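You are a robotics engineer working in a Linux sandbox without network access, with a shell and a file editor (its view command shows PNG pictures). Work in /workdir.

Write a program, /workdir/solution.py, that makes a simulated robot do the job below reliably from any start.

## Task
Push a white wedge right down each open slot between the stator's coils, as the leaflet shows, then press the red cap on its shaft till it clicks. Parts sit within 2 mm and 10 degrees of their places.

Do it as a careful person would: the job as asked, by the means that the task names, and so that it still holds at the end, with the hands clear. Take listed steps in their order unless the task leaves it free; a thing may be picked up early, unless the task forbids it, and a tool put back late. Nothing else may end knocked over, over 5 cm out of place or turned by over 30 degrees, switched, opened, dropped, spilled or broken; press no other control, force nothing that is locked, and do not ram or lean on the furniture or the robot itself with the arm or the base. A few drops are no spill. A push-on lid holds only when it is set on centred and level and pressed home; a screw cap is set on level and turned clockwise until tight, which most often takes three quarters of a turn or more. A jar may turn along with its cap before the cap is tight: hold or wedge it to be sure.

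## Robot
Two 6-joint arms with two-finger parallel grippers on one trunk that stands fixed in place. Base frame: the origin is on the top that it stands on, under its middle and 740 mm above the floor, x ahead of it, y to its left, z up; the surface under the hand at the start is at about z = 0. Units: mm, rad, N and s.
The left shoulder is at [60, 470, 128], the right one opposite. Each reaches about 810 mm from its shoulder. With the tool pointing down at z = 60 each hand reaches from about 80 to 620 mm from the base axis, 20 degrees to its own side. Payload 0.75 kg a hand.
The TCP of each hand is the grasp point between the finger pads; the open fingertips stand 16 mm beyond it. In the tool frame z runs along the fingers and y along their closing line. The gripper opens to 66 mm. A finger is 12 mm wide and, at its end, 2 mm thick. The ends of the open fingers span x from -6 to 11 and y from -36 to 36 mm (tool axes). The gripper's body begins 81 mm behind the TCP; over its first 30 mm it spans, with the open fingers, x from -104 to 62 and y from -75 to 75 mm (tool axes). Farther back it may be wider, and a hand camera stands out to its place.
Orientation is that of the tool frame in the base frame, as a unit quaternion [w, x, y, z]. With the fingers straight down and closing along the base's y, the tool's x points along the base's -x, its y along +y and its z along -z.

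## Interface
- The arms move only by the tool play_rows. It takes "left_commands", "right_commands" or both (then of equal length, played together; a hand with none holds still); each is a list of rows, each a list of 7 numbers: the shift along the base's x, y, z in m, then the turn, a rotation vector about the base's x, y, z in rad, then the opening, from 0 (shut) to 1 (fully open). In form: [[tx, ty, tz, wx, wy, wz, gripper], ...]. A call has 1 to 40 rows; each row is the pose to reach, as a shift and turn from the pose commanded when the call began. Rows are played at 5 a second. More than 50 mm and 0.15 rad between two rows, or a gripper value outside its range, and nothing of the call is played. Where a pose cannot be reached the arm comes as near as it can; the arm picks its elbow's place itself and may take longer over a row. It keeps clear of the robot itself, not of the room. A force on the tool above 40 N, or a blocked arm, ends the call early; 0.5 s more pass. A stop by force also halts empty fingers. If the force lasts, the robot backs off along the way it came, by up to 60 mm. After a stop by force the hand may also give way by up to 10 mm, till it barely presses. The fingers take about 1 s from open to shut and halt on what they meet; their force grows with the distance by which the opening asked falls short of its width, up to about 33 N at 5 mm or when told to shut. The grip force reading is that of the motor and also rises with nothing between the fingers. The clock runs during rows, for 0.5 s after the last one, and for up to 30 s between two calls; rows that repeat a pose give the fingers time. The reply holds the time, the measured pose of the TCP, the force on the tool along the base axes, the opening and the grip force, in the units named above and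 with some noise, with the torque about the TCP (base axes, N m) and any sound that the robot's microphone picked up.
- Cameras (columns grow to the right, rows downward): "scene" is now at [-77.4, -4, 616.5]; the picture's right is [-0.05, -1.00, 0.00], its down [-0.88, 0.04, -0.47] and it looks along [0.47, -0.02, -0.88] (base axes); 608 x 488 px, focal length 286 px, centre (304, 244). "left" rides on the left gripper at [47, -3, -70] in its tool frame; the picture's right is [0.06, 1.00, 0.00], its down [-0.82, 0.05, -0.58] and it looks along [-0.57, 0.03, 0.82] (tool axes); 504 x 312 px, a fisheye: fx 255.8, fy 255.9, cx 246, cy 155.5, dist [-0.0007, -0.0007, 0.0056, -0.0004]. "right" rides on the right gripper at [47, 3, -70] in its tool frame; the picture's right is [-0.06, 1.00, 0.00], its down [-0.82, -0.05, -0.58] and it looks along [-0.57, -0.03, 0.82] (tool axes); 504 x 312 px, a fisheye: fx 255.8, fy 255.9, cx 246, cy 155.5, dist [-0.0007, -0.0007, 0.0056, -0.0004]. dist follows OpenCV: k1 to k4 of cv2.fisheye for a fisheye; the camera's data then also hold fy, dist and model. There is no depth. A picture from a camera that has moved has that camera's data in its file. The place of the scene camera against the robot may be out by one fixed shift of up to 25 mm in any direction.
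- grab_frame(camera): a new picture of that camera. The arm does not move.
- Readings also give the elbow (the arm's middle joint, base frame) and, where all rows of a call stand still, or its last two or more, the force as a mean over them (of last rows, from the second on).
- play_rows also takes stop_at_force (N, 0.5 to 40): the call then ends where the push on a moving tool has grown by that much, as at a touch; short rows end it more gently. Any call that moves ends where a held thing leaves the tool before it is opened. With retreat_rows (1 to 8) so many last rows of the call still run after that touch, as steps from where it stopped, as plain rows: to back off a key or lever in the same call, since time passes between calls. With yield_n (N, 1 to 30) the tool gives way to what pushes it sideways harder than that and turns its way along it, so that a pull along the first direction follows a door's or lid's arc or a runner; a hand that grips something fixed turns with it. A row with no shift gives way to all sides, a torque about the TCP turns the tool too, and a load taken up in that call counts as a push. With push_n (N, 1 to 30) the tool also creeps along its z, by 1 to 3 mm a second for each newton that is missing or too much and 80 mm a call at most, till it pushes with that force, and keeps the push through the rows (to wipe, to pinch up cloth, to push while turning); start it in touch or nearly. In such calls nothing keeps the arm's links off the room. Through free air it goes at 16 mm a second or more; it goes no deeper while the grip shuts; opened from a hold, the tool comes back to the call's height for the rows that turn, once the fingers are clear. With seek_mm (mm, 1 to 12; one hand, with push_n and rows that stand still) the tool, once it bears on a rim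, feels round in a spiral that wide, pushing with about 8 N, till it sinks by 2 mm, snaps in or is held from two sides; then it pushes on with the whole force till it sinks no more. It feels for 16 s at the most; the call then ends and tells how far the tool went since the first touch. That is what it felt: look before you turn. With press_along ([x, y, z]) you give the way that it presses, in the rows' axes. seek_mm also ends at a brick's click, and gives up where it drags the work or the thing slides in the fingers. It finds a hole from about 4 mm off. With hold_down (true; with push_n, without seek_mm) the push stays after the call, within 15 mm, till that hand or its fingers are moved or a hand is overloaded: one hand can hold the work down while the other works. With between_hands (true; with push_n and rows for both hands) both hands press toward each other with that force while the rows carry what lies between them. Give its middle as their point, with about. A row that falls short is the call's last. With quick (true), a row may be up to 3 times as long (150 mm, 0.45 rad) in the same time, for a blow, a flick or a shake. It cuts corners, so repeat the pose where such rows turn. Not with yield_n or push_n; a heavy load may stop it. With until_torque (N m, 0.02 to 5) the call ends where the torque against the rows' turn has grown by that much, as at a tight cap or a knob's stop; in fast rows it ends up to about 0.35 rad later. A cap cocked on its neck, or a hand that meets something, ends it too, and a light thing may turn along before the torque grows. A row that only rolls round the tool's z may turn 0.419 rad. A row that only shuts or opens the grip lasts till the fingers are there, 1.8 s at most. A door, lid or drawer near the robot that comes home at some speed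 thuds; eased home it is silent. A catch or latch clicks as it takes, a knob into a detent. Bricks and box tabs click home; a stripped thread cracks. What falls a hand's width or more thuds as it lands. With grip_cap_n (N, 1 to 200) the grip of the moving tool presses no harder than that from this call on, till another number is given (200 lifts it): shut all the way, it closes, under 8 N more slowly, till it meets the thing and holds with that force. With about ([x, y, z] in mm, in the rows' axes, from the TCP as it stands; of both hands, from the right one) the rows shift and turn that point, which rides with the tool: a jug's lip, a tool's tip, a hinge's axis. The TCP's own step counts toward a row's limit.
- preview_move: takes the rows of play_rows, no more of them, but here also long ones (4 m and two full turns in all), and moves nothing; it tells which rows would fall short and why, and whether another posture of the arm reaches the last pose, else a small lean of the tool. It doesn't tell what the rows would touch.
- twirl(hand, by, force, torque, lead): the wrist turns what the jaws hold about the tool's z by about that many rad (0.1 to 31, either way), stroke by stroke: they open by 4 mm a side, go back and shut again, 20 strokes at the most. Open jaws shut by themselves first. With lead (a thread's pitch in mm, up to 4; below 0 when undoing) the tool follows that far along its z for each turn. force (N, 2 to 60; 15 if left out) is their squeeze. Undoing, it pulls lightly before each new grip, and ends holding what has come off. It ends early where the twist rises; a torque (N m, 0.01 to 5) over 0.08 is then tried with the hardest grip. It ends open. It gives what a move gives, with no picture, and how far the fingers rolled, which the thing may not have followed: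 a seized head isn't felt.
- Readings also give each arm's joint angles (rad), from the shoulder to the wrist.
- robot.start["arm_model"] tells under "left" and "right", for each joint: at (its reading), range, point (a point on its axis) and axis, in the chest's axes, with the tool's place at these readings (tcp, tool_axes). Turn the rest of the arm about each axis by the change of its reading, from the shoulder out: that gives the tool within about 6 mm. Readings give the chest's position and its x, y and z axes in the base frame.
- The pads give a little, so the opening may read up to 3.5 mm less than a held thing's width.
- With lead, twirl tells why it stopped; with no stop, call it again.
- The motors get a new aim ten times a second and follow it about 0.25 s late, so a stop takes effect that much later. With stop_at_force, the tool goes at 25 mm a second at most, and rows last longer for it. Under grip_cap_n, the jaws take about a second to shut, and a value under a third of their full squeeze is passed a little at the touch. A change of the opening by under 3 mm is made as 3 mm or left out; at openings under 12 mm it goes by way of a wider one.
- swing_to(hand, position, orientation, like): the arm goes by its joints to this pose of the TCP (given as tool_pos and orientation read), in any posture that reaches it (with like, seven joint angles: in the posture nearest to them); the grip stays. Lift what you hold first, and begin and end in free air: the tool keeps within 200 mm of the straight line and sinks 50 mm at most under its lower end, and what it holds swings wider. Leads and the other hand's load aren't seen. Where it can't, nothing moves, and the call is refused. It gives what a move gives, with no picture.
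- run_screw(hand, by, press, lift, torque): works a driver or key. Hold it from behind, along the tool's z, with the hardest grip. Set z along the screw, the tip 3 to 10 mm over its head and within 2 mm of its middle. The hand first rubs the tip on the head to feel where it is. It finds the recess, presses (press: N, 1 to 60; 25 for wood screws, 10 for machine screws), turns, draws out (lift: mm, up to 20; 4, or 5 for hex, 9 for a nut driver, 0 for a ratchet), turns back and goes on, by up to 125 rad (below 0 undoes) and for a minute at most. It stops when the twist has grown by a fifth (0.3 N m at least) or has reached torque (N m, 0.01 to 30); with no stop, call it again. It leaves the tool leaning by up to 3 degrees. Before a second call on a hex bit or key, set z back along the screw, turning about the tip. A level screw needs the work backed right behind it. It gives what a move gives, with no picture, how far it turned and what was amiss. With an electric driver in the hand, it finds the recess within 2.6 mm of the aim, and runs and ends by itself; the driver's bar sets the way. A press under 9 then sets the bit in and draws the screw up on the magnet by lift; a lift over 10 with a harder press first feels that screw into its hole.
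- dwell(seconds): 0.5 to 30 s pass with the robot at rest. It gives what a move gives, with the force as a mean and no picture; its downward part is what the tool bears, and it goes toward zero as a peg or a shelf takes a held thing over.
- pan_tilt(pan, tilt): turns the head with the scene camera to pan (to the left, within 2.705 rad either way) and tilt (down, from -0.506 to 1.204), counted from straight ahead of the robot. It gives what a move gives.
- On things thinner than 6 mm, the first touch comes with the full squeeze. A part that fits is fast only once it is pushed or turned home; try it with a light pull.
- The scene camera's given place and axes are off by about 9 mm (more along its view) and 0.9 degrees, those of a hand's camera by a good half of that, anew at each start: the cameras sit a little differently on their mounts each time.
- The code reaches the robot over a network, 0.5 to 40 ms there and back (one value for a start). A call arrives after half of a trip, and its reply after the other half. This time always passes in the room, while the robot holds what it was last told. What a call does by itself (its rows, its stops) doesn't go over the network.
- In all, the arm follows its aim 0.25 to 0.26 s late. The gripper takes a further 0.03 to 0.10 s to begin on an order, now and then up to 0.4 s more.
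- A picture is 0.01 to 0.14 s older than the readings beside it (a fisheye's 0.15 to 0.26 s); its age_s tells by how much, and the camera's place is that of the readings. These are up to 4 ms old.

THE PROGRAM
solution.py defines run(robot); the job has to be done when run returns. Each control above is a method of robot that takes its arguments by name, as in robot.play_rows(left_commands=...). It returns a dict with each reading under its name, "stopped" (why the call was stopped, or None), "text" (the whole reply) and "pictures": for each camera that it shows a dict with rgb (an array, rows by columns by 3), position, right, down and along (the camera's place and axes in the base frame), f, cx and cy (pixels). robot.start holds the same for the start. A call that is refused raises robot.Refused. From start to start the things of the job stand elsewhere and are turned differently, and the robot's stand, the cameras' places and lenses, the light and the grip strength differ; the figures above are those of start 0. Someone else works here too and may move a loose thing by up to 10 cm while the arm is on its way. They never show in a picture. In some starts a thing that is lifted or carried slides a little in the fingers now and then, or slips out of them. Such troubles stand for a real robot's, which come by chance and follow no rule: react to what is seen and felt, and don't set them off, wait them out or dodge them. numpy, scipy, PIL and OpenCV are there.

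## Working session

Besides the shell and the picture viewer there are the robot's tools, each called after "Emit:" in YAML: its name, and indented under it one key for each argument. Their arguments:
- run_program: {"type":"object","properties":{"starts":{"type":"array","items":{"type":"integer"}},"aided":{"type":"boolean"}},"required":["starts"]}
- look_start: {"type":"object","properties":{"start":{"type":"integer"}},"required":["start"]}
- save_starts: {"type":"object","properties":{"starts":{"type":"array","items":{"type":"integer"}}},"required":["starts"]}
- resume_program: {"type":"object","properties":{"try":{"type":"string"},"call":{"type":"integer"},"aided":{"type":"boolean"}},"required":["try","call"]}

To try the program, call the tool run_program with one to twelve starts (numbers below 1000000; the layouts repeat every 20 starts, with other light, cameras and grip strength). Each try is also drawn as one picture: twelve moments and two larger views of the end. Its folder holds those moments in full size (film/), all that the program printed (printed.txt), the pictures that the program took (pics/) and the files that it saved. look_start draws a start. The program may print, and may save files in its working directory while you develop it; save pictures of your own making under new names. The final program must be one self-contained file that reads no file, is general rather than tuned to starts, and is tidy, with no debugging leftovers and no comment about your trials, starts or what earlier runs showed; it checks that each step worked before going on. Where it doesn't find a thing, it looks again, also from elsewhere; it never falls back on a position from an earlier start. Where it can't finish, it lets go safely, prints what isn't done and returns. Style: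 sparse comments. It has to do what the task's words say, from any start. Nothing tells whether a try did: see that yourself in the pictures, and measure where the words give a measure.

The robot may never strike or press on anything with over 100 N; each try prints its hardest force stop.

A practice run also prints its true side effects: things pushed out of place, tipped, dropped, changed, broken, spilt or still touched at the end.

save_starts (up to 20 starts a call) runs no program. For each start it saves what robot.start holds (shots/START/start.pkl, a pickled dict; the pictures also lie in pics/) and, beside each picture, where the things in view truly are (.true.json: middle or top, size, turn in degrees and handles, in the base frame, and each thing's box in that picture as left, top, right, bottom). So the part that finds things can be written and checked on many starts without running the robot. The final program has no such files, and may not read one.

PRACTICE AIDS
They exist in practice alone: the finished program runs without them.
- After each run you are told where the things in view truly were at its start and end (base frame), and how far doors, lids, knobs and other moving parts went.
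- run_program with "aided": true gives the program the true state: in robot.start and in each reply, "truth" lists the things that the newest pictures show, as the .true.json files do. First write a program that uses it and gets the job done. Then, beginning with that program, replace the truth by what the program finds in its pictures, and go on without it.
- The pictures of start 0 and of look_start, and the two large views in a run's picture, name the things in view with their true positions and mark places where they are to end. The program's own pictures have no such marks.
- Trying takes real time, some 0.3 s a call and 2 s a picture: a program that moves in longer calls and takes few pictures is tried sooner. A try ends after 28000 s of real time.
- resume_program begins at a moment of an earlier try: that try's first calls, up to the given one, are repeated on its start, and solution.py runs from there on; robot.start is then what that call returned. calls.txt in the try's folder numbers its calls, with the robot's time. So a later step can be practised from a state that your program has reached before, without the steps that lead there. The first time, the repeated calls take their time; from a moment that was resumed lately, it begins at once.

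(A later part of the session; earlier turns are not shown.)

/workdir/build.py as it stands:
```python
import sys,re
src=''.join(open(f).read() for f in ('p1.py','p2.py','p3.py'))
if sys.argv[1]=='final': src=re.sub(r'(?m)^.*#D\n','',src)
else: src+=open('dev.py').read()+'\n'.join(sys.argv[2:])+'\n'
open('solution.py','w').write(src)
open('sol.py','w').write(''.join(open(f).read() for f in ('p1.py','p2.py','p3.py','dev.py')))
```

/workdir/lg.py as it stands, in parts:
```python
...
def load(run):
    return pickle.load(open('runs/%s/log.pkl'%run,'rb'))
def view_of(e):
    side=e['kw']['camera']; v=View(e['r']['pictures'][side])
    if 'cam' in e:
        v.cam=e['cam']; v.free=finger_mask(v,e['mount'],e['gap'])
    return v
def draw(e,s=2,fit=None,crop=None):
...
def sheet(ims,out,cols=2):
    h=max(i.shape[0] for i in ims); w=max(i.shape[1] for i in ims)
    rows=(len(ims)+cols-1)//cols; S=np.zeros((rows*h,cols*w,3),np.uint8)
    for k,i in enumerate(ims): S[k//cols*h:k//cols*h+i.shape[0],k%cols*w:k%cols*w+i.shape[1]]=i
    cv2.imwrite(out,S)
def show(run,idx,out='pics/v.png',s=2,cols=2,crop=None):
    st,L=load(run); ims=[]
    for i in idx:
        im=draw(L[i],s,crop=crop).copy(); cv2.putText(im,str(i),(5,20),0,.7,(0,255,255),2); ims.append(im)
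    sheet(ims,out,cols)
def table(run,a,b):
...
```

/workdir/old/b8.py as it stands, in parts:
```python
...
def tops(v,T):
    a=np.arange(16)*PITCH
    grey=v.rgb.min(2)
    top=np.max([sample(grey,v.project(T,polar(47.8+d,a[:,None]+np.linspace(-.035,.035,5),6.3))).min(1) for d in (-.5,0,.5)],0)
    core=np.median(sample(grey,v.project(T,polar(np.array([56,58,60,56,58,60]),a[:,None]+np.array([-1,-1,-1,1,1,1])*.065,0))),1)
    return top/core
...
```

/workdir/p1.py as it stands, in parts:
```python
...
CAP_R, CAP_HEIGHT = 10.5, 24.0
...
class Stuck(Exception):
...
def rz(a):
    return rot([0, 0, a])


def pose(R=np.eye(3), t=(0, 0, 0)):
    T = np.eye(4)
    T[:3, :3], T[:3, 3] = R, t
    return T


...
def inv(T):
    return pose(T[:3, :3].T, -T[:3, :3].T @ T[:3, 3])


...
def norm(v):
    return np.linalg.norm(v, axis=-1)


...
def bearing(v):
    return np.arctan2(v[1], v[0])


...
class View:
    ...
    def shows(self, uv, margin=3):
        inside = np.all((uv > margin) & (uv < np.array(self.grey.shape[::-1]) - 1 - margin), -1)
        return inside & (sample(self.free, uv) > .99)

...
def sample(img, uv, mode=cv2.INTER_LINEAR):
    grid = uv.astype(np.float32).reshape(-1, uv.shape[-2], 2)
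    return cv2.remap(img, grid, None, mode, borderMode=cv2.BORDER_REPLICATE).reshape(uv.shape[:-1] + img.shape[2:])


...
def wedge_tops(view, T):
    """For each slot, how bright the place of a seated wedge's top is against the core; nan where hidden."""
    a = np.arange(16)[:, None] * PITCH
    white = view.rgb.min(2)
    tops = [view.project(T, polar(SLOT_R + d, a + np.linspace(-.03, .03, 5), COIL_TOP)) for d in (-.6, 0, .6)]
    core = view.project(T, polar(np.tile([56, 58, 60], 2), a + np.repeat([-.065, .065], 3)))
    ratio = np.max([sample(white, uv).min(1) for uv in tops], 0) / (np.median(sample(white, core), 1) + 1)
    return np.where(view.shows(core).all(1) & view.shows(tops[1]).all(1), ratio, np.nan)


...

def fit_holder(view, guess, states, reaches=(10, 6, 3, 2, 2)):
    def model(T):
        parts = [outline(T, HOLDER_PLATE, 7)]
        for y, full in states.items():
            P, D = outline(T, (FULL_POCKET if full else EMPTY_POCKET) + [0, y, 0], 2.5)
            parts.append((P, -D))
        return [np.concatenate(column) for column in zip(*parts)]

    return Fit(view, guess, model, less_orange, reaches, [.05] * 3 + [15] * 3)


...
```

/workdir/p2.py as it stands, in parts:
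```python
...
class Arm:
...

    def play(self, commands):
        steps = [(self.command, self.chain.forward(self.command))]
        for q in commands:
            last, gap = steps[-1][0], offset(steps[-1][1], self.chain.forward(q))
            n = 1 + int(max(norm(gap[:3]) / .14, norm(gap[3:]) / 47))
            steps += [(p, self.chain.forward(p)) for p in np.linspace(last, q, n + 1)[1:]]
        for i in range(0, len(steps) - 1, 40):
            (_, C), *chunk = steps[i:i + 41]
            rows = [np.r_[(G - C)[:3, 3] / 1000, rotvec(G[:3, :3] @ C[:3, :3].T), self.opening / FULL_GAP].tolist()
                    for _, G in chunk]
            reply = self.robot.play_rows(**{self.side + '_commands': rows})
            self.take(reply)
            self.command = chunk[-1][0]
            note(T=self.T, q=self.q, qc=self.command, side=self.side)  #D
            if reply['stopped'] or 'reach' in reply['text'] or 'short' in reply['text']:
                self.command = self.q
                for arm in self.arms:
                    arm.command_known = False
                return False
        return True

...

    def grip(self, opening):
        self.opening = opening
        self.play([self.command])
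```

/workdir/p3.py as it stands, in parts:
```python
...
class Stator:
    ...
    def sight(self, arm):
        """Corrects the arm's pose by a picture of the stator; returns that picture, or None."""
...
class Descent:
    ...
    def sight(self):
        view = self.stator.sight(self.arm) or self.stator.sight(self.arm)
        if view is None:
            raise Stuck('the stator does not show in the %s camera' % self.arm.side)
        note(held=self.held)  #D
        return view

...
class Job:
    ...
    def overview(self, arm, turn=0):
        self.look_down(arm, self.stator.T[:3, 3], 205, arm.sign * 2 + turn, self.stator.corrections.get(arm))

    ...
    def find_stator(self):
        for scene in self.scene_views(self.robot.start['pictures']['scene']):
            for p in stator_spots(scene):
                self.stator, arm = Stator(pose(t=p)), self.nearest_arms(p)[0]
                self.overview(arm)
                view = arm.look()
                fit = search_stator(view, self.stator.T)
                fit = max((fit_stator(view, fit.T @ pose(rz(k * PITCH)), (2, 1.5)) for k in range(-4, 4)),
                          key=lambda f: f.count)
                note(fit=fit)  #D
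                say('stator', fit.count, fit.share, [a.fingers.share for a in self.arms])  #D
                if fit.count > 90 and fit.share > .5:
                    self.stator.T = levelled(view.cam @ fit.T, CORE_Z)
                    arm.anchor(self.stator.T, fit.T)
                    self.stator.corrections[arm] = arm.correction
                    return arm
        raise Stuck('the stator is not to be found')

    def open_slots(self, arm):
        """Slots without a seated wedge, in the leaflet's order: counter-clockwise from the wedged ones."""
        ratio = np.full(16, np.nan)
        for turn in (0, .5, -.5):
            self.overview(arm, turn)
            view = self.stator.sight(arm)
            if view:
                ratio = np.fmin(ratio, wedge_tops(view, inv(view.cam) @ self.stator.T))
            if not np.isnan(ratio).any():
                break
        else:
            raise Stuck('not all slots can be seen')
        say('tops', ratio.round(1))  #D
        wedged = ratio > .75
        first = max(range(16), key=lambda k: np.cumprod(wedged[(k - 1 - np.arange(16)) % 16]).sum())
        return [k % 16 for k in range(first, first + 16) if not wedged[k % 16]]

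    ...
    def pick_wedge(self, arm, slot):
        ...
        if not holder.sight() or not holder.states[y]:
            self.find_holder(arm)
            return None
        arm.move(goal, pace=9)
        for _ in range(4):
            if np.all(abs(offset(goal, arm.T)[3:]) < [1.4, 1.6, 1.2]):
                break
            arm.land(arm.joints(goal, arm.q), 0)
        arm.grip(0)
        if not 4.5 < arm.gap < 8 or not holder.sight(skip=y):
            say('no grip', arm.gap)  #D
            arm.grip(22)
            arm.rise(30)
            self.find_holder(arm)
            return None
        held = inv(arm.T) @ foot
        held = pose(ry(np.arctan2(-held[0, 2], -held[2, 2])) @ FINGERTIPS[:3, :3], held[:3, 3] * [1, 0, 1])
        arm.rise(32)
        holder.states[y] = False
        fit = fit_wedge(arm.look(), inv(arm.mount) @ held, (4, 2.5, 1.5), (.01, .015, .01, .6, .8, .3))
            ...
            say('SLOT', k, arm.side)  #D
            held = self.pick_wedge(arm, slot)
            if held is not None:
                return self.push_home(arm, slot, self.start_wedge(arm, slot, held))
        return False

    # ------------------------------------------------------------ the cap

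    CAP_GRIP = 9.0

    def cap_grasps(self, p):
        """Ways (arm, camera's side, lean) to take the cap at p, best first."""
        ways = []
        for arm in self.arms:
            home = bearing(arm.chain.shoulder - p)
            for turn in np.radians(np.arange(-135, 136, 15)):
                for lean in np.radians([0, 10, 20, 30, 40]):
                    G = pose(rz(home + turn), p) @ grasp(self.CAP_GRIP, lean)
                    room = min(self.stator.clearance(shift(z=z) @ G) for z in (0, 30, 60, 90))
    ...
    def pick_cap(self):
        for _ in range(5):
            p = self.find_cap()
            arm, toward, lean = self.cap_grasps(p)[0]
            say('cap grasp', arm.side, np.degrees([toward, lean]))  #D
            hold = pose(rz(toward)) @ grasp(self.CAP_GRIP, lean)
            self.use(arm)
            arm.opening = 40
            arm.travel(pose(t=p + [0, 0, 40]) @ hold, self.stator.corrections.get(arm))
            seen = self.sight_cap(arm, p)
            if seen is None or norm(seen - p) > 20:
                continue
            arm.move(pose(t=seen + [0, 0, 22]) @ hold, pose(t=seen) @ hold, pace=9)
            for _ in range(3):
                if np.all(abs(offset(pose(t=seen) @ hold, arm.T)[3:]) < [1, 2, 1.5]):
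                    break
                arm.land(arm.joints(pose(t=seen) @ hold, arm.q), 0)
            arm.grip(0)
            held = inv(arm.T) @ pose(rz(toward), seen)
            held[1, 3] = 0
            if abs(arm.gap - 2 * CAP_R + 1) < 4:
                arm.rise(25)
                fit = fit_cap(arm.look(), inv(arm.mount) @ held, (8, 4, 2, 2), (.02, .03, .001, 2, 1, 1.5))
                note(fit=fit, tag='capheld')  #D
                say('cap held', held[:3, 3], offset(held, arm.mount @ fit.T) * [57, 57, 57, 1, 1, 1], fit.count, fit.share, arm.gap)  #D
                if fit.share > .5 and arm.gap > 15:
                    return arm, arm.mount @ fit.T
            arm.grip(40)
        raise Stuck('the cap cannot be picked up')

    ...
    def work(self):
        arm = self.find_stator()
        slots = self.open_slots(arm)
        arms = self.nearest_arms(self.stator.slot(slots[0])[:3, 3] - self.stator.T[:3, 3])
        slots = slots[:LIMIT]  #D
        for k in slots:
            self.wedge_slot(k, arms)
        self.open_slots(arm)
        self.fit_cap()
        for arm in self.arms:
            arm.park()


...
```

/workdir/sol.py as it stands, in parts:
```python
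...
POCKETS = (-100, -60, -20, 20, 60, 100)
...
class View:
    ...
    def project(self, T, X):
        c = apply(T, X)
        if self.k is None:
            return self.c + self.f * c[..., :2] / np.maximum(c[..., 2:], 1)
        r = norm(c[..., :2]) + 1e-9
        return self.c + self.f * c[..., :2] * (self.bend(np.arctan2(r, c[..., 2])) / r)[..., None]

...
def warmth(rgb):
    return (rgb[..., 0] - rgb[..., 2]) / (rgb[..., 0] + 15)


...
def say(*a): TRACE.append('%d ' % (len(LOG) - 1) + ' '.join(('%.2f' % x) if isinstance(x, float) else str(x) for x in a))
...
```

```bash
cd /workdir && python3 - <<'EOF'
import re
def sub(f,a,b):
    s=open(f).read(); assert s.count(a)==1,(f,a,s.count(a)); open(f,'w').write(s.replace(a,b))
sub('p1.py',"def fit_holder(view, guess, states, reaches=(10, 6, 3, 2, 2)):","def fit_holder(view, guess, states, reaches=(30, 20, 14, 10, 6, 4, 3, 2, 2)):")
sub('p1.py',"""    ratio = np.max([sample(white, uv).min(1) for uv in tops], 0) / (np.median(sample(white, core), 1) + 1)
    return np.where(view.shows(core).all(1) & view.shows(tops[1]).all(1), ratio, np.nan)
""","""    ratio = np.max([sample(white, uv).min(1) for uv in tops], 0) / (np.sort(sample(white, core))[:, -2] + 1)
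    near_side = np.cos(a[:, 0] - bearing(inv(T)[:, 3])) > -.35
    return np.where(near_side & (view.shows(core).sum(1) > 1) & view.shows(tops[1]).all(1), ratio, np.nan)
""")
sub('p2.py',"    def play(self, commands):","    def play(self, commands, **options):")
sub('p2.py',"self.robot.play_rows(**{self.side + '_commands': rows})","self.robot.play_rows(**{self.side + '_commands': rows}, **options)")
sub('p2.py',"""    def grip(self, opening):
        self.opening = opening
        self.play([self.command])
""","""    def grip(self, opening, force=200):
        self.opening = opening
        self.play([self.command], grip_cap_n=force)
""")
sub('p3.py',"205, arm.sign * 2 + turn,","210, arm.sign * np.pi / 2 + turn,")
sub('p3.py',"""    def open_slots(self, arm):""","""    def open_slots(self):""")
sub('p3.py',"""            self.overview(arm, turn)
            view = self.stator.sight(arm)
            if view:
                ratio = np.fmin(ratio, wedge_tops(view, inv(view.cam) @ self.stator.T))
""","""            for arm in sorted(self.arms, key=lambda arm: norm((arm.T - self.stator.T)[:2, 3])):
                self.overview(arm, turn)
                view = self.stator.sight(arm)
                if view:
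                    ratio = np.fmin(ratio, wedge_tops(view, inv(view.cam) @ self.stator.T))
""")
sub('p3.py',"""            arm.grip(0)
            held = inv(arm.T) @ pose(rz(toward), seen)
            held[1, 3] = 0
            if abs(arm.gap - 2 * CAP_R + 1) < 4:""","""            arm.grip(0, self.CAP_SQUEEZE)
            held = inv(arm.T) @ pose(rz(toward), seen)
            held[1, 3] = 0
            say('cap gap', arm.gap)  #D
            if arm.gap > 10:""")
sub('p3.py',"fit.share > .5 and arm.gap > 15","fit.share > .5 and arm.gap > 10")
sub('p3.py',"    CAP_GRIP = 9.0\n","    CAP_GRIP = 9.0\n    CAP_SQUEEZE = 8\n")
sub('p3.py',"""        arm = self.find_stator()
        slots = self.open_slots(arm)
""","""        self.find_stator()
        slots = self.open_slots()
""")
sub('p3.py',"        self.open_slots(arm)\n","        self.open_slots()\n")
sub('p3.py',"                    return arm\n        raise Stuck('the stator is not","                    return\n        raise Stuck('the stator is not")
EOF
cat > ed.py <<'EOF'
def sub(f,a,b):
    s=open(f).read(); assert s.count(a)==1,(f,a,s.count(a)); open(f,'w').write(s.replace(a,b))
EOF
python3 build.py dev LIMIT=16 && python3 -c "import solution"
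```

```text
(no output)
```

Emit:
run_program:
  starts: [1,2,4,9]
  aided: true

```text
start 1: the program ran to its end; ended at 292 s after 222 calls; force stops 0; side effects: wg wedge10 is still touched; picture: runs/012_start1/film.png
truly, at the start (base frame, mm): hard slot wedge middle [178.0, 214.0, 22.0], turned -114.0 degrees; hard slot wedge middle [214.0, 198.0, 22.0], turned -114.0 degrees; hard slot wedge middle [251.0, 182.0, 22.0], turned -114.0 degrees; hard slot wedge middle [288.0, 166.0, 22.0], turned -114.0 degrees; hard slot wedge middle [324.0, 150.0, 22.0], turned -114.0 degrees; hard slot wedge middle [361.0, 134.0, 22.0], turned -114.0 degrees; hard slot wedge middle [82.0, -231.0, 22.0], turned -85.0 degrees; hard slot wedge middle [122.0, -227.0, 22.0], turned -85.0 degrees; hard slot wedge middle [161.0, -223.0, 22.0], turned -85.0 degrees; hard slot wedge middle [201.0, -219.0, 22.0], turned -85.0 degrees; hard slot wedge middle [241.0, -215.0, 22.0], turned -85.0 degrees; shaft cap middle [109.0, 7.0, 12.0], turned -78.0 degrees; half-wedged stator middle [260.0, 0.0, 74.0], turned -90.0 degrees; wedge holder middle [269.0, 174.0, 8.0], turned -114.0 degrees; wedge holder middle [181.0, -221.0, 8.0], turned -85.0 degrees; wedging leaflet middle [567.0, 52.0, 133.0], turned -98.0 degrees
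truly, at the end (base frame, mm): hard slot wedge middle [227.0, 35.0, 101.0], turned -47.0 degrees; hard slot wedge middle [213.0, 2.0, 101.0], turned -1.0 degrees; hard slot wedge middle [217.0, 20.0, 101.0], turned -24.0 degrees; hard slot wedge middle [122.0, -227.0, 22.0], turned -85.0 degrees; hard slot wedge middle [161.0, -224.0, 22.0], turned -85.0 degrees; hard slot wedge middle [225.0, -32.0, 101.0], turned -137.0 degrees; hard slot wedge middle [216.0, -16.0, 101.0], turned -159.0 degrees; shaft cap middle [109.0, 7.0, 12.0], turned -78.0 degrees; half-wedged stator middle [260.0, 1.0, 74.0], turned -92.0 degrees; wedge holder middle [181.0, -222.0, 8.0], turned -85.0 degrees; wedge holder middle [272.0, 173.0, 8.0], turned -114.0 degrees; wedging leaflet middle [567.0, 52.0, 133.0], turned -98.0 degrees
Not done: no wedge is left

start 2: the program ran to its end; ended at 375 s after 284 calls; force stops 0; side effects: none; picture: runs/012_start2/film.png
truly, at the start (base frame, mm): hard slot wedge middle [100.0, 214.0, 22.0], turned -101.0 degrees; hard slot wedge middle [140.0, 207.0, 22.0], turned -101.0 degrees; hard slot wedge middle [179.0, 199.0, 22.0], turned -101.0 degrees; hard slot wedge middle [218.0, 191.0, 22.0], turned -101.0 degrees; hard slot wedge middle [257.0, 183.0, 22.0], turned -101.0 degrees; hard slot wedge middle [297.0, 176.0, 22.0], turned -101.0 degrees; hard slot wedge middle [191.0, -202.0, 22.0], turned -73.0 degrees; hard slot wedge middle [229.0, -190.0, 22.0], turned -73.0 degrees; hard slot wedge middle [267.0, -178.0, 22.0], turned -73.0 degrees; hard slot wedge middle [305.0, -166.0, 22.0], turned -73.0 degrees; hard slot wedge middle [343.0, -155.0, 22.0], turned -73.0 degrees; shaft cap middle [231.0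, -74.0, 12.0], turned 23.0 degrees; half-wedged stator middle [310.0, 50.0, 74.0], turned -90.0 degrees; wedge holder middle [286.0, -172.0, 8.0], turned -73.0 degrees; wedge holder middle [198.0, 195.0, 8.0], turned -101.0 degrees; wedging leaflet middle [573.0, -2.0, 133.0], turned -78.0 degrees
truly, at the end (base frame, mm): hard slot wedge middle [267.0, 68.0, 101.0], turned -24.0 degrees; hard slot wedge middle [263.0, 50.0, 101.0], turned -1.0 degrees; hard slot wedge middle [277.0, 84.0, 101.0], turned -46.0 degrees; hard slot wedge middle [266.0, 32.0, 101.0], turned -159.0 degrees; hard slot wedge middle [291.0, 6.0, 101.0], turned -113.0 degrees; hard slot wedge middle [270.0, -177.0, 22.0], turned -73.0 degrees; hard slot wedge middle [308.0, -165.0, 22.0], turned -73.0 degrees; hard slot wedge middle [347.0, -153.0, 22.0], turned -73.0 degrees; shaft cap middle [231.0, -74.0, 12.0], turned 23.0 degrees; wedge holder middle [289.0, -171.0, 8.0], turned -73.0 degrees; half-wedged stator middle [310.0, 49.0, 74.0], turned -91.0 degrees; wedge holder middle [203.0, 194.0, 8.0], turned -101.0 degrees; wedging leaflet middle [573.0, -2.0, 133.0], turned -78.0 degrees
Not done: the holder on the right is not to be found

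start 4: the program ran to its end; ended at 209 s after 161 calls; force stops 0; side effects: none; picture: runs/012_start4/film.png
truly, at the start (base frame, mm): hard slot wedge middle [185.0, 161.0, 22.0], turned -61.0 degrees; hard slot wedge middle [220.0, 181.0, 22.0], turned -61.0 degrees; hard slot wedge middle [255.0, 200.0, 22.0], turned -61.0 degrees; hard slot wedge middle [290.0, 220.0, 22.0], turned -61.0 degrees; hard slot wedge middle [325.0, 240.0, 22.0], turned -61.0 degrees; hard slot wedge middle [359.0, 259.0, 22.0], turned -61.0 degrees; hard slot wedge middle [253.0, -229.0, 22.0], turned -86.0 degrees; hard slot wedge middle [293.0, -226.0, 22.0], turned -86.0 degrees; hard slot wedge middle [333.0, -223.0, 22.0], turned -86.0 degrees; hard slot wedge middle [372.0, -221.0, 22.0], turned -86.0 degrees; hard slot wedge middle [412.0, -218.0, 22.0], turned -86.0 degrees; shaft cap middle [161.0, 19.0, 12.0], turned -90.0 degrees; half-wedged stator middle [360.0, 0.0, 74.0], turned -90.0 degrees; wedge holder middle [272.0, 210.0, 8.0], turned -61.0 degrees; wedge holder middle [352.0, -222.0, 8.0], turned -86.0 degrees
truly, at the end (base frame, mm): hard slot wedge middle [327.0, 33.0, 101.0], turned -46.0 degrees; hard slot wedge middle [313.0, 0.0, 101.0], turned -1.0 degrees; hard slot wedge middle [317.0, 18.0, 101.0], turned -23.0 degrees; hard slot wedge middle [253.0, -229.0, 22.0], turned -86.0 degrees; hard slot wedge middle [293.0, -226.0, 22.0], turned -86.0 degrees; hard slot wedge middle [333.0, -223.0, 22.0], turned -86.0 degrees; hard slot wedge middle [372.0, -221.0, 22.0], turned -86.0 degrees; hard slot wedge middle [412.0, -218.0, 22.0], turned -86.0 degrees; shaft cap middle [161.0, 19.0, 12.0], turned -90.0 degrees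; wedge holder middle [352.0, -222.0, 8.0], turned -86.0 degrees; half-wedged stator middle [360.0, -1.0, 74.0], turned -91.0 degrees; wedge holder middle [272.0, 210.0, 8.0], turned -61.0 degrees; wedging leaflet middle [662.0, -9.0, 133.0], turned -78.0 degrees
Not done: no wedge is left

start 9: the program ran to its end; ended at 334 s after 244 calls; force stops 2, the hardest at 52 N; side effects: wg wedge11 is still touched; picture: runs/012_start9/film.png
truly, at the start (base frame, mm): hard slot wedge middle [258.0, -233.0, 22.0], turned 101.0 degrees; hard slot wedge middle [219.0, -241.0, 22.0], turned 101.0 degrees; hard slot wedge middle [179.0, -249.0, 22.0], turned 101.0 degrees; hard slot wedge middle [140.0, -257.0, 22.0], turned 101.0 degrees; hard slot wedge middle [101.0, -265.0, 22.0], turned 101.0 degrees; hard slot wedge middle [62.0, -273.0, 22.0], turned 101.0 degrees; hard slot wedge middle [278.0, 171.0, 22.0], turned 93.0 degrees; hard slot wedge middle [238.0, 169.0, 22.0], turned 93.0 degrees; hard slot wedge middle [198.0, 167.0, 22.0], turned 93.0 degrees; hard slot wedge middle [158.0, 165.0, 22.0], turned 93.0 degrees; hard slot wedge middle [118.0, 164.0, 22.0], turned 93.0 degrees; shaft cap middle [161.0, 43.0, 12.0], turned 87.0 degrees; half-wedged stator middle [140.0, -50.0, 74.0], turned 90.0 degrees; wedge holder middle [178.0, 166.0, 8.0], turned 93.0 degrees; wedge holder middle [160.0, -253.0, 8.0], turned 101.0 degrees
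truly, at the end (base frame, mm): hard slot wedge middle [188.0, -46.0, 101.0], turned -176.0 degrees; hard slot wedge middle [238.0, 169.0, 22.0], turned 93.0 degrees; hard slot wedge middle [198.0, 167.0, 22.0], turned 93.0 degrees; hard slot wedge middle [158.0, 165.0, 22.0], turned 93.0 degrees; hard slot wedge middle [183.0, -28.0, 101.0], turned 27.0 degrees; shaft cap middle [161.0, 43.0, 12.0], turned 87.0 degrees; half-wedged stator middle [140.0, -49.0, 74.0], turned 94.0 degrees; wedge holder middle [178.0, 166.0, 8.0], turned 93.0 degrees; wedge holder middle [168.0, -253.0, 8.0], turned 102.0 degrees; wedging leaflet middle [-186.0, -133.0, 133.0], turned 97.0 degrees
Not done: no wedge is left
```

```bash
cd /workdir; cat runs/012_start1/trace.txt | cut -c1-150; echo; cat runs/012_start4/trace.txt | cut -c1-150
```

```text
5 stator 277 0.94 [0.8974358974358975, 0.5128205128205128]
15 tops [1.6 1.3 1.3 0.1 0.  0.  0.  0.1 0.1 0.  0.  0.1 0.  0.  1.3 1.7]
17 holder 250.47 127 0.86 {-100: True, -60: True, -20: True, 20: True, 60: True, 100: True}
17 SLOT 3 left
25 picked -100 lean 4 [ 3.59 -0.   35.09] [-0.64  0.19  0.06  0.21 -0.75 -0.01] 0.51 6.20
32   miss [-0.27  0.04]
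33   press -4 6 [-0.52 -0.08 -4.13] [-2.  5.  8.]
34   press -12.80 12 [ -0.81  -0.04 -11.02] [-7. 12. 12.]
41   press 6.30 14 [-0.27 -1.63  7.17] [-5.  9. 14.]
42   home [-0.28 -1.15  6.73]
42 SLOT 4 left
49 picked 100 lean 0 [ 1.61  0.   33.66] [-0.13 -0.01 -0.11  0.1  -0.41 -0.  ] 0.61 6.20
53   miss [-0.09  0.21]
54   press -4 6 [-0.65 -0.09 -3.57] [ 1. -3. 12.]
55   press -11.40 12 [ -0.24   0.04 -10.24] [-4.  8. 17.]
62   press 6.30 14 [-1.32 -0.62  7.16] [-2.  4. 18.]
63   home [-1.19 -0.66  6.75]
63 SLOT 5 left
70 picked -60 lean 4 [ 5.83 -0.   35.04] [ 0.34  1.05 -0.   -0.39  0.27  0.08] 0.40 6.20
80   miss [-0.07 -0.12]
81   press -4 6 [-0.2   0.47 -5.25] [-4.  8.  5.]
82   press -12.80 12 [  0.17   0.27 -11.99] [-2.  3. 20.]
89   press 6.30 14 [-0.02  1.22  7.38] [-2.  4. 18.]
90   press 6.30 26 [-0.14  1.15  7.49] [-7. 16. 24.]
91   home [-0.23  1.22  6.84]
91 SLOT 6 left
98 picked 60 lean 0 [ 1.86 -0.   33.92] [-0.44  0.26  0.13  0.18 -0.34 -0.  ] 0.58 6.20
104   miss [-0.15 -0.32]
105   press -4 6 [-0.1  -0.12 -4.37] [-2.  3.  8.]
106   press -11.60 12 [  0.18  -0.01 -11.13] [-3.  8. 15.]
113   press 6.30 14 [-2.05  0.51  7.37] [-6. 14. 13.]
114   press 6.30 26 [-2.14  0.47  7.48] [-7. 17. 24.]
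115   home [-2.15  0.27  6.71]
115 SLOT 7 left
122 picked -20 lean 4 [ 4.22 -0.   33.53] [-0.21  0.16 -0.04 -0.12 -0.23  0.01] 0.43 6.20
132   miss [0.29 0.15]
133   press -4 6 [ 0.46  0.03 -8.5 ] [-2.  5.  5.]
134   press -11.20 12 [ 0.4  -0.16 -9.2 ] [-1.  3. 19.]
141   press 6.30 14 [-0.75  0.04  7.3 ] [-5. 14. 14.]
142   press 6.30 26 [-0.71 -0.01  7.42] [-4. 11. 26.]
143   home [-0.63  0.23  6.77]
143 SLOT 8 left
150 picked 20 lean 4 [ 3.78  0.   32.36] [-0.17  0.61  0.21  0.18  0.23 -0.08] 0.59 6.20
157   miss [-0.13 -0.13]
158   press -4 6 [ 0.67  0.46 -6.58] [-5.  9.  4.]
159   press -10.10 12 [ 0.56  0.27 -9.48] [-2.  7. 14.]
168   press 6.30 14 [0.17 0.56 8.49] [-5. 14. 14.]
169   press 6.30 26 [0.18 0.62 8.49] [-3. 11. 26.]
170   home [-0.39  0.2   6.8 ]
173 holder 247.20 95 0.81 {-100: False, -60: False, -20: False, 20: True, 60: True, 100: False}
173 SLOT 9 right
180 picked 60 lean 0 [ 4.41  0.   35.73] [-0.2   0.33 -0.02  0.03 -0.07  0.01] 0.48 6.20
190   miss [-0.38 -0.01]
191   press -4 6 [ 0.17 -0.36 -5.53] [-3. -9.  4.]
192   press -13.40 12 [  0.06  -0.27 -12.68] [ -4. -10.  12.]
199   press 6.30 14 [-1.4  -0.05  6.53] [ -4. -13.  14.]
200   home [-1.6  -0.19  6.86]
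200 SLOT 10 right
208 picked 20 lean 0 [ 2.64 -0.   34.72] [ 0.42 -0.38 -0.09  0.15  0.34  0.02] 0.63 6.20
212   miss [ 0.41 -0.31]
213   press -4 6 [ 0.39 -0.49 -5.33] [ -5. -12.   6.]
214   press -12.40 12 [  0.2   -0.22 -11.5 ] [-2. -4. 17.]
221   press 6.30 14 [-1.33  0.06  6.31] [-3. -7. 17.]
222   home [-1.1   0.18  6.86]

5 stator 275 0.87 [0.8333333333333334, 0.8717948717948718]
10 tops [1.4 1.3 1.6 0.1 0.  0.  0.1 0.1 0.2 0.  0.  0.  0.  0.  1.5 1.5]
13 holder 249.17 133 0.92 {-100: True, -60: True, -20: True, 20: True, 60: True, 100: True}
13 SLOT 3 left
20 picked -100 lean 0 [ 2.6  -0.   34.73] [-0.19 -0.03 -0.1   0.03  0.34 -0.  ] 0.67 6.40
28   miss [-0.07  0.43]
29   press -4 6 [-0.18  0.25 -3.86] [-1. -1.  9.]
30   press -12.40 12 [ -0.29   0.64 -12.53] [ 4. -4. 16.]
39   press 6.30 14 [-0.66  0.45  6.64] [-8. 12. 12.]
40   home [-0.44  0.31  6.69]
40 SLOT 4 left
47 picked 100 lean 0 [ 3.18  0.   35.35] [-0.09  0.03  0.02  0.03  0.06  0.01] 0.62 6.40
55   miss [-0.1  -0.04]
56   press -4 6 [-0.15  0.07 -5.02] [-11.  17.   1.]
57   press -13.00 12 [  0.15   0.27 -12.46] [ 3. -4. 20.]
64   press 6.30 14 [-0.01  0.63  6.43] [-8. 14. 10.]
65   home [-0.37  0.71  6.73]
65 SLOT 5 left
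72 picked -60 lean 0 [ 2.93  0.   34.6 ] [ 0.05 -0.14  0.08  0.05  0.08  0.  ] 0.37 6.40
78   miss [-0.37 -0.18]
79   press -4 6 [-0.08  0.58 -5.07] [-2.  4.  8.]
80   press -12.30 12 [  0.39   0.74 -11.92] [-3.  7. 12.]
89   press 6.30 14 [-0.69 -0.23  6.76] [-8. 13. 11.]
90   home [-0.36 -0.22  6.71]
90 SLOT 6 left
97 picked 60 lean 0 [ 3.1   0.   34.85] [-0.14  0.   -0.1   0.1   0.07 -0.01] 0.79 6.40
102   miss [-0.39  0.42]
103   press -4 6 [-0.24  0.38 -3.54] [ 0. -0.  9.]
104   press -12.60 12 [  0.27   0.33 -10.98] [-6. 10. 12.]
111   press 6.30 14 [-1.03  0.18  6.46] [-8. 14. 10.]
112   home [-0.84  0.08  6.66]
112 SLOT 7 left
119 picked -20 lean 0 [ 2.69  0.   34.45] [ 0.24 -0.45  0.17  0.37 -0.29  0.  ] 0.50 6.40
124   miss [0.09 0.22]
125   press -4 6 [ 0.16  0.15 -4.13] [ 2. -2. 10.]
126   press -12.20 12 [  0.38  -0.07 -11.88] [-9. 17.  9.]
133   press 6.30 14 [-0.68 -0.45  6.39] [-3.  4. 14.]
134   home [-0.74 -0.03  6.67]
134 SLOT 8 left
141 picked 20 lean 0 [ 3.53  0.   36.23] [ 0.05  0.49  0.07 -0.01  0.    0.03] 0.57 6.40
148   miss [0.36 0.06]
149   press -4 6 [ 0.18  0.24 -4.91] [-1.  1.  7.]
150   press -13.90 12 [  0.28  -0.17 -14.28] [-10.  17.   7.]
157   press 6.30 14 [-0.24 -0.29  6.69] [ 3. -4. 16.]
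158   home [ 0.12 -0.06  6.79]
161 holder 248.87 84 0.73 {-100: False, -60: False, -20: False, 20: False, 60: False, 100: False}
```

```bash
cd /workdir && grep -v "press 6.30" runs/012_start2/trace.txt | cut -c1-150; echo; grep -v "press 6.30" runs/012_start9/trace.txt | cut -c1-190
```

```text
5 stator 259 0.87 [0.8717948717948718, 0.8846153846153846]
15 tops [1.5 1.1 1.6 0.2 0.  0.  0.  0.1 0.1 0.  0.  0.  0.  0.  1.9 1.5]
17 holder 251.22 116 0.82 {-100: True, -60: True, -20: True, 20: True, 60: True, 100: True}
17 SLOT 3 left
24 picked -100 lean 12 [ 7.25 -0.   34.39] [ 0.04  0.84 -0.   -0.18  0.01  0.06] 0.48 6.50
32   miss [-0.33 -0.11]
33   press -4 6 [-0.66  0.06 -5.22] [-8. 10.  4.]
34   press -12.40 12 [ -0.34   0.17 -12.81] [-10.  13.  12.]
42   home [0.04 0.81 6.5 ]
42 SLOT 4 left
49 picked 100 lean 0 [ 3.04 -0.   34.75] [ 0.05  0.11 -0.1  -0.01 -0.14  0.02] 0.67 6.50
54   miss [-0.2  -0.04]
55   press -4 6 [-0.35  0.29 -5.74] [-5.  7.  6.]
56   press -12.40 12 [ -0.14   0.08 -11.8 ] [-4.  7. 15.]
65   home [-1.19  0.43  6.48]
65 SLOT 5 left
72 picked -60 lean 8 [ 5.48 -0.   34.49] [ 0.17 -0.04  0.19  0.07  0.03 -0.  ] 0.52 6.50
76   miss [-0.22  0.07]
77   press -4 6 [-0.43  0.88 -4.8 ] [-5.  8.  6.]
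78   press -12.30 12 [ -0.17   0.76 -12.18] [-5.  8. 13.]
86   home [-0.56  0.08  6.54]
86 SLOT 6 left
93 picked -20 lean 0 [ 3.47 -0.   35.38] [-0.19  0.9  -0.07  0.3  -0.03  0.03] 0.81 6.50
98   miss [-0.12  0.06]
99   press -4 6 [-0.07  0.59 -4.18] [-3.  4.  8.]
100   press -13.00 12 [  0.14   0.38 -12.07] [-3.  6. 15.]
108   home [ 0.03 -1.14  6.53]
108 SLOT 7 left
115 picked 60 lean 0 [ 3.28  0.   35.68] [-0.01  0.55 -0.09 -0.08 -0.09  0.08] 0.78 6.50
122   miss [ 0.38 -0.34]
123   press -4 6 [ 0.35  0.08 -4.16] [-2.  4.  7.]
124   press -13.30 12 [  0.93   0.25 -12.37] [-9. 15. 12.]
132   home [-1.01 -0.91  6.54]
132 SLOT 8 left
139 picked 20 lean 0 [ 2.54 -0.   33.77] [-0.23  0.6  -0.57  0.04 -0.35 -0.01] 0.73 6.50
146   miss [0.37 0.31]
147   press -4 6 [ 0.53 -0.18 -6.81] [-6. 14.  3.]
148   press -11.50 12 [  0.07  -0.3  -11.09] [-7. 16. 10.]
156   home [-1.62 -0.25  6.43]
159 holder 251.88 89 0.71 {-100: True, -60: False, -20: False, 20: False, 60: True, 100: False}
159 SLOT 9 right
166 picked -100 lean 4 [ 3.97  0.   35.17] [-0.03  0.02 -0.02 -0.05 -0.    0.09] 0.66 6.50
174   miss [ 0.34 -0.41]
175   press -4 6 [-0.08 -0.32 -6.82] [ -8. -21.  -2.]
176   press -12.80 12 [  0.46  -0.49 -11.81] [ 2.  3. 16.]
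184   home [ 0.79 -0.55  6.81]
184 SLOT 10 right
191 holder 251.30 92 0.75 {-100: False, -60: False, -20: False, 20: False, 60: True, 100: False}
191 SLOT 10 right
196 no holder 55 0.44
196 no grip 6.50
203 holder 250.92 101 0.78 {-100: False, -60: False, -20: False, 20: True, 60: True, 100: False}
203 SLOT 10 right
208 no holder 61 0.48
208 no grip 6.50
215 holder 251.98 109 0.84 {-100: False, -60: False, -20: False, 20: True, 60: True, 100: False}
215 SLOT 10 right
220 no holder 54 0.43
220 no grip 6.50
227 holder 253.64 106 0.81 {-100: False, -60: False, -20: False, 20: True, 60: True, 100: False}
227 SLOT 10 right
234 holder 253.54 93 0.89 {-100: False, -60: True, -20: True, 20: True, 60: True, 100: False}
234 SLOT 11 right
241 picked -60 lean 0 [ 3.57 -0.   34.77] [ 0.04  0.42  0.21 -0.11 -0.02  0.06] 0.66 6.50
247   miss [-0.09 -0.04]
248   press -4 6 [-0.13 -0.13 -6.46] [-3. -4.  6.]
249   press -12.40 12 [  0.14  -0.1  -12.31] [ 2.  7. 18.]
258   home [-0.44 -0.65  6.66]
258 SLOT 12 right
265 holder 255.43 86 0.89 {-100: False, -60: False, -20: True, 20: True, 60: True, 100: False}
265 SLOT 12 right

5 stator 270 0.85 [0.9230769230769231, 0.8974358974358975]
10 tops [0.1 0.  0.  0.1 0.  0.  2.2 1.5 1.7 1.9 1.9 0.1 0.  0.  0.1 0.1]
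13 holder 249.62 130 0.90 {-100: True, -60: True, -20: True, 20: True, 60: True, 100: True}
13 SLOT 11 right
20 picked -100 lean 0 [ 3.95 -0.   34.86] [ 0.    0.8   0.03 -0.12  0.21  0.06] 0.62 6.20
49   miss [ 0.33 -0.38]
50   press -4 6 [ 0.53 -1.01 -6.75] [-1. -1.  7.]
51   press -12.50 12 [  0.26  -1.18 -10.81] [-2. -6. 21.]
60   home [-0.2  -0.34  6.69]
60 SLOT 12 right
61 !! ['move', 'travel'] ['stopped in row 2 (right hand): the force on the tool passed its limit at 44 N (the readings are from after the stop); the commanded pose is now the measured one']
70 picked 100 lean 0 [ 4.2  0.  34.1] [ 0.02  0.62 -0.19 -0.02 -0.01  0.06] 0.71 6.20
84   miss [ 0.21 -0.35]
85   press -4 6 [ 0.11 -1.   -4.9 ] [-0. -5.  9.]
86   press -11.70 12 [  0.54  -0.93 -11.32] [-2. -8. 18.]
94   home [-0.42  0.65  6.6 ]
94 SLOT 13 right
101 picked -60 lean 0 [ 3.34 -0.   34.41] [-0.11  0.29 -0.02 -0.07  0.23  0.05] 0.62 6.20
105   miss [-0.17  0.11]
106   press -4 6 [-0.31 -0.02 -6.14] [ -3. -11.   5.]
107   press -12.10 12 [ -0.19  -0.27 -11.49] [ -4. -13.  15.]
115   home [-0.47 -0.81  6.57]
115 SLOT 14 right
122 picked -20 lean 0 [ 3.81 -0.   35.26] [ 0.01  0.4  -0.   -0.18  0.28  0.06] 0.68 6.20
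135   miss [-0.04  0.23]
136   press -4 6 [-0.18 -0.26 -5.59] [-2. -6.  7.]
137   press -12.90 12 [ -0.25  -0.24 -12.35] [-1. -6. 16.]
146   home [0.01 0.9  6.53]
146 SLOT 15 right
147 !! ['move', 'travel'] ['stopped in row 2 (right hand): the force on the tool passed its limit at 52 N (the readings are from after the stop); the commanded pose is now the measured one']
156 picked 60 lean 0 [ 4.    0.   34.39] [-0.02  0.93 -0.    0.05  0.01  0.04] 0.66 6.20
175   miss [0.2 0. ]
176   press -4 6 [-0.28  0.07 -6.54] [-2. -6.  7.]
177   press -12.00 12 [ -0.24  -0.14 -10.94] [ -4. -16.  14.]
185   home [1.08 0.33 6.54]
185 SLOT 0 right
192 picked 20 lean 0 [ 3.71  0.   34.68] [-0.09  1.35  0.04 -0.14 -0.02  0.04] 0.52 6.20
201   miss [-0.25  0.32]
202   press -4 6 [-0.23  0.   -4.75] [-2. -7.  8.]
203   press -12.30 12 [ -0.46  -0.17 -11.77] [-2. -3. 15.]
211   home [ 0.59 -0.42  6.53]
215 holder 249.14 87 0.74 {-100: False, -60: False, -20: False, 20: False, 60: True, 100: False}
215 SLOT 1 left
222 picked 60 lean 0 [ 3.7  -0.   33.15] [ 0.02  1.12 -0.11 -0.16 -0.08  0.06] 0.67 6.20
228   miss [-0.14 -0.05]
229   press -4 6 [-0.62 -0.   -3.86] [-4. 15.  4.]
230   press -10.80 12 [-1.    0.03 -9.35] [-5. 18. 10.]
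239   home [-0.73 -1.12 18.26]
244   home [ 0.87 -0.38  6.72]
```

```bash
cd /workdir && python3 -c "
from lg import *
ims=[]
for run,i in (('012_start1',173),('012_start4',161),('012_start2',159),('012_start9',215)):
    st,L=load(run); e=L[i]; v=view_of(e); T=e['fit']['T']; print(inv(T)[:3,3])
    c=v.project(T,np.zeros((1,3)))[0].astype(int)
    e2=dict(e); e2['fit']=None
    im=draw(e2,3)
    for y in POCKETS:
        uv = v.project(T, [(0, y + dy, z) for dy in (-1.5, 0, 1.5) for z in (21, 24, 27)])
        print(np.median(warmth(sample(v.rgb, uv))).round(2),end=' ')
    print()
    ims.append(im[max(0,c[1]-50)*3:(c[1]+50)*3,(c[0]-130)*3:(c[0]+130)*3])
sheet(ims,'pics/v.png')
show('012_start2',[186,196,272,280],'pics/v2.png',s=1)
table('012_start2',265,284)
table('012_start9',58,65);table('012_start9',145,150);table('012_start9',229,245)
"; grep -A8 "^230" runs/012_start9/trace.txt
```

```text
[ 79.62 -29.94 280.7 ]
0.37 0.39 0.41 0.29 0.3 0.73 
[ 56.7   -4.55 274.25]
0.41 0.49 0.45 0.38 0.39 0.78 
[ 71.35 -35.02 264.42]
0.35 0.4 0.43 0.36 0.3 0.76 
[ 85.3   -1.34 271.9 ]
0.42 0.45 0.42 0.47 0.32 0.73 
265 grab_frame ['find_holder', 'pick_wedge', 'wedge_slot']
266 play_rows ['move', 'travel', 'pick_wedge'] 359.2 right [ 355.7 -173.3   68.4] [2. 2. 6.] 22.0 0.1
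267 grab_frame ['sight', 'pick_wedge', 'wedge_slot']
268 play_rows ['move', 'travel', 'park'] 362.3 right [ 281.9 -307.4  257.5] [8. 8. 4.] 22.0 0.0
269 pan_tilt ['find_holder', 'pick_wedge', 'wedge_slot'] 363.3 left [326.4 362.6 261.4] [10. -6.  5.] 0.0 20.8
270 grab_frame ['find_holder', 'pick_wedge', 'wedge_slot']
271 play_rows ['move', 'travel', 'look_down'] 365.7 right [ 225.7 -146.   197.5] [ -3. -12.  -3.] 66.1 0.1
272 grab_frame ['find_holder', 'pick_wedge', 'wedge_slot']
273 pan_tilt ['find_holder', 'pick_wedge', 'wedge_slot'] 367.2 left [326.4 362.6 261.4] [10. -5.  4.] 0.0 21.2
274 grab_frame ['find_holder', 'pick_wedge', 'wedge_slot']
275 play_rows ['move', 'travel', 'look_down'] 368.8 right [ 231.4 -145.9  197.6] [ -7. -11.  -7.] 66.1 0.0
276 grab_frame ['find_holder', 'pick_wedge', 'wedge_slot']
277 pan_tilt ['find_holder', 'pick_wedge', 'wedge_slot'] 370.6 left [326.4 362.6 261.4] [ 9. -5.  4.] 0.0 21.3
278 grab_frame ['find_holder', 'pick_wedge', 'wedge_slot']
279 play_rows ['move', 'travel', 'look_down'] 372.2 right [ 220.  -141.9  198.7] [ 6. 12.  2.] 66.1 0.1
280 grab_frame ['find_holder', 'pick_wedge', 'wedge_slot']
281 pan_tilt ['find_holder', 'pick_wedge', 'wedge_slot'] 373.7 left [326.3 362.6 261.3] [ 9. -5.  5.] 0.0 21.8
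282 grab_frame ['find_holder', 'pick_wedge', 'wedge_slot']
283 play_rows ['move', 'travel', 'look_down'] 375.3 right [ 199.3 -154.2  198.6] [ 6. 12.  4.] 66.1 0.1
58 play_rows ['press', 'push_home', 'wedge_slot'] 88.1 right [129.2 -93.9 132.2] [-1. -6. 22.] 0.0 24.8
59 play_rows ['press', 'push_home', 'wedge_slot'] 89.6 right [129.3 -93.9 132.2] [ -3. -16.  33.] 0.0 24.1
60 grab_frame ['sight', 'sight', 'push_home']
61 play_rows ['move', 'travel', 'pick_wedge'] 90.5 right [136.2 -96.8 132.7] [ 1. -1. -1.] 12.6 0.0
62 play_rows ['move', 'travel', 'pick_wedge'] 92.3 right [136.2 -95.7 207.3] [ 0. -1. -9.] 21.6 0.1
63 swing_to ['travel', 'pick_wedge', 'wedge_slot'] 93.0 right [136.1 -96.4 208.6] [ 0. -2. -5.] 21.6 0.0
64 play_rows ['move', 'travel', 'pick_wedge'] 96.2 right [ 266.3 -227.4   71.1] [1. 2. 6.] 21.6 0.1
145 play_rows ['press', 'push_home', 'wedge_slot'] 200.6 right [179.4 -83.2 132.4] [ -4. -10.  32.] 0.0 23.9
146 grab_frame ['sight', 'sight', 'push_home']
147 play_rows ['move', 'travel', 'pick_wedge'] 201.5 right [176.6 -84.5 132.7] [-1. -3.  0.] 16.0 0.0
148 play_rows ['move', 'travel', 'pick_wedge'] 203.3 right [178.4 -82.9 208.1] [-1. -1. -8.] 21.6 0.1
149 swing_to ['travel', 'pick_wedge', 'wedge_slot'] 204.0 right [178.2 -83.5 209.5] [-2. -8. -9.] 21.6 0.0
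229 play_rows ['press', 'start_wedge', 'wedge_slot'] 316.6 left [186.3 -21.2 136.8] [-4. 15.  4.] 6.2 32.6
230 play_rows ['press', 'start_wedge', 'wedge_slot'] 318.3 left [186.  -21.7 131.3] [-5. 18. 10.] 6.2 33.1
231 grab_frame ['sight', 'sight', 'start_wedge']
232 play_rows ['relax', 'start_wedge', 'wedge_slot'] 319.1 left [186.  -21.7 131.2] [-2.  3.  1.] 6.2 33.0
233 play_rows ['grip', 'start_wedge', 'wedge_slot'] 320.0 left [186.2 -22.  131.2] [ 2. -9.  2.] 15.1 0.0
234 play_rows ['move', 'push_home', 'wedge_slot'] 322.1 left [187.4 -22.3 153.3] [  5. -21.   3.] 15.1 0.0
235 play_rows ['grip', 'push_home', 'wedge_slot'] 323.0 left [187.4 -21.6 153.9] [  6. -24.   4.] 0.0 24.2
236 grab_frame ['sight', 'sight', 'push_home']
237 play_rows ['press', 'push_home', 'wedge_slot'] 326.0 left [187.4 -22.1 145. ] [-5. 21. 18.] 0.0 24.4
238 play_rows ['press', 'push_home', 'wedge_slot'] 327.7 left [187.5 -22.5 143.7] [-4. 15. 28.] 0.0 24.0
239 grab_frame ['sight', 'sight', 'push_home']
240 play_rows ['move', 'push_home', 'wedge_slot'] 329.5 left [188.4 -20.9 153.3] [  6. -24.   4.] 0.0 24.1
241 grab_frame ['sight', 'sight', 'push_home']
242 play_rows ['press', 'push_home', 'wedge_slot'] 332.5 left [188.4 -21.4 132.3] [-5. 17. 11.] 0.0 24.3
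243 play_rows ['press', 'push_home', 'wedge_slot'] 334.2 left [188.5 -21.4 132.4] [-5. 21. 18.] 0.0 24.3
244 grab_frame ['sight', 'sight', 'push_home']
230   press -10.80 12 [-1.    0.03 -9.35] [-5. 18. 10.]
237   press 6.30 14 [-0.42 -0.9  19.76] [-5. 21. 18.]
238   press 6.30 26 [-0.46 -1.18 18.47] [-4. 15. 28.]
239   home [-0.73 -1.12 18.26]
242   press 6.30 14 [ 0.64 -0.74  7.38] [-5. 17. 11.]
243   press 6.30 26 [ 0.76 -0.78  7.49] [-5. 21. 18.]
244   home [ 0.87 -0.38  6.72]
```

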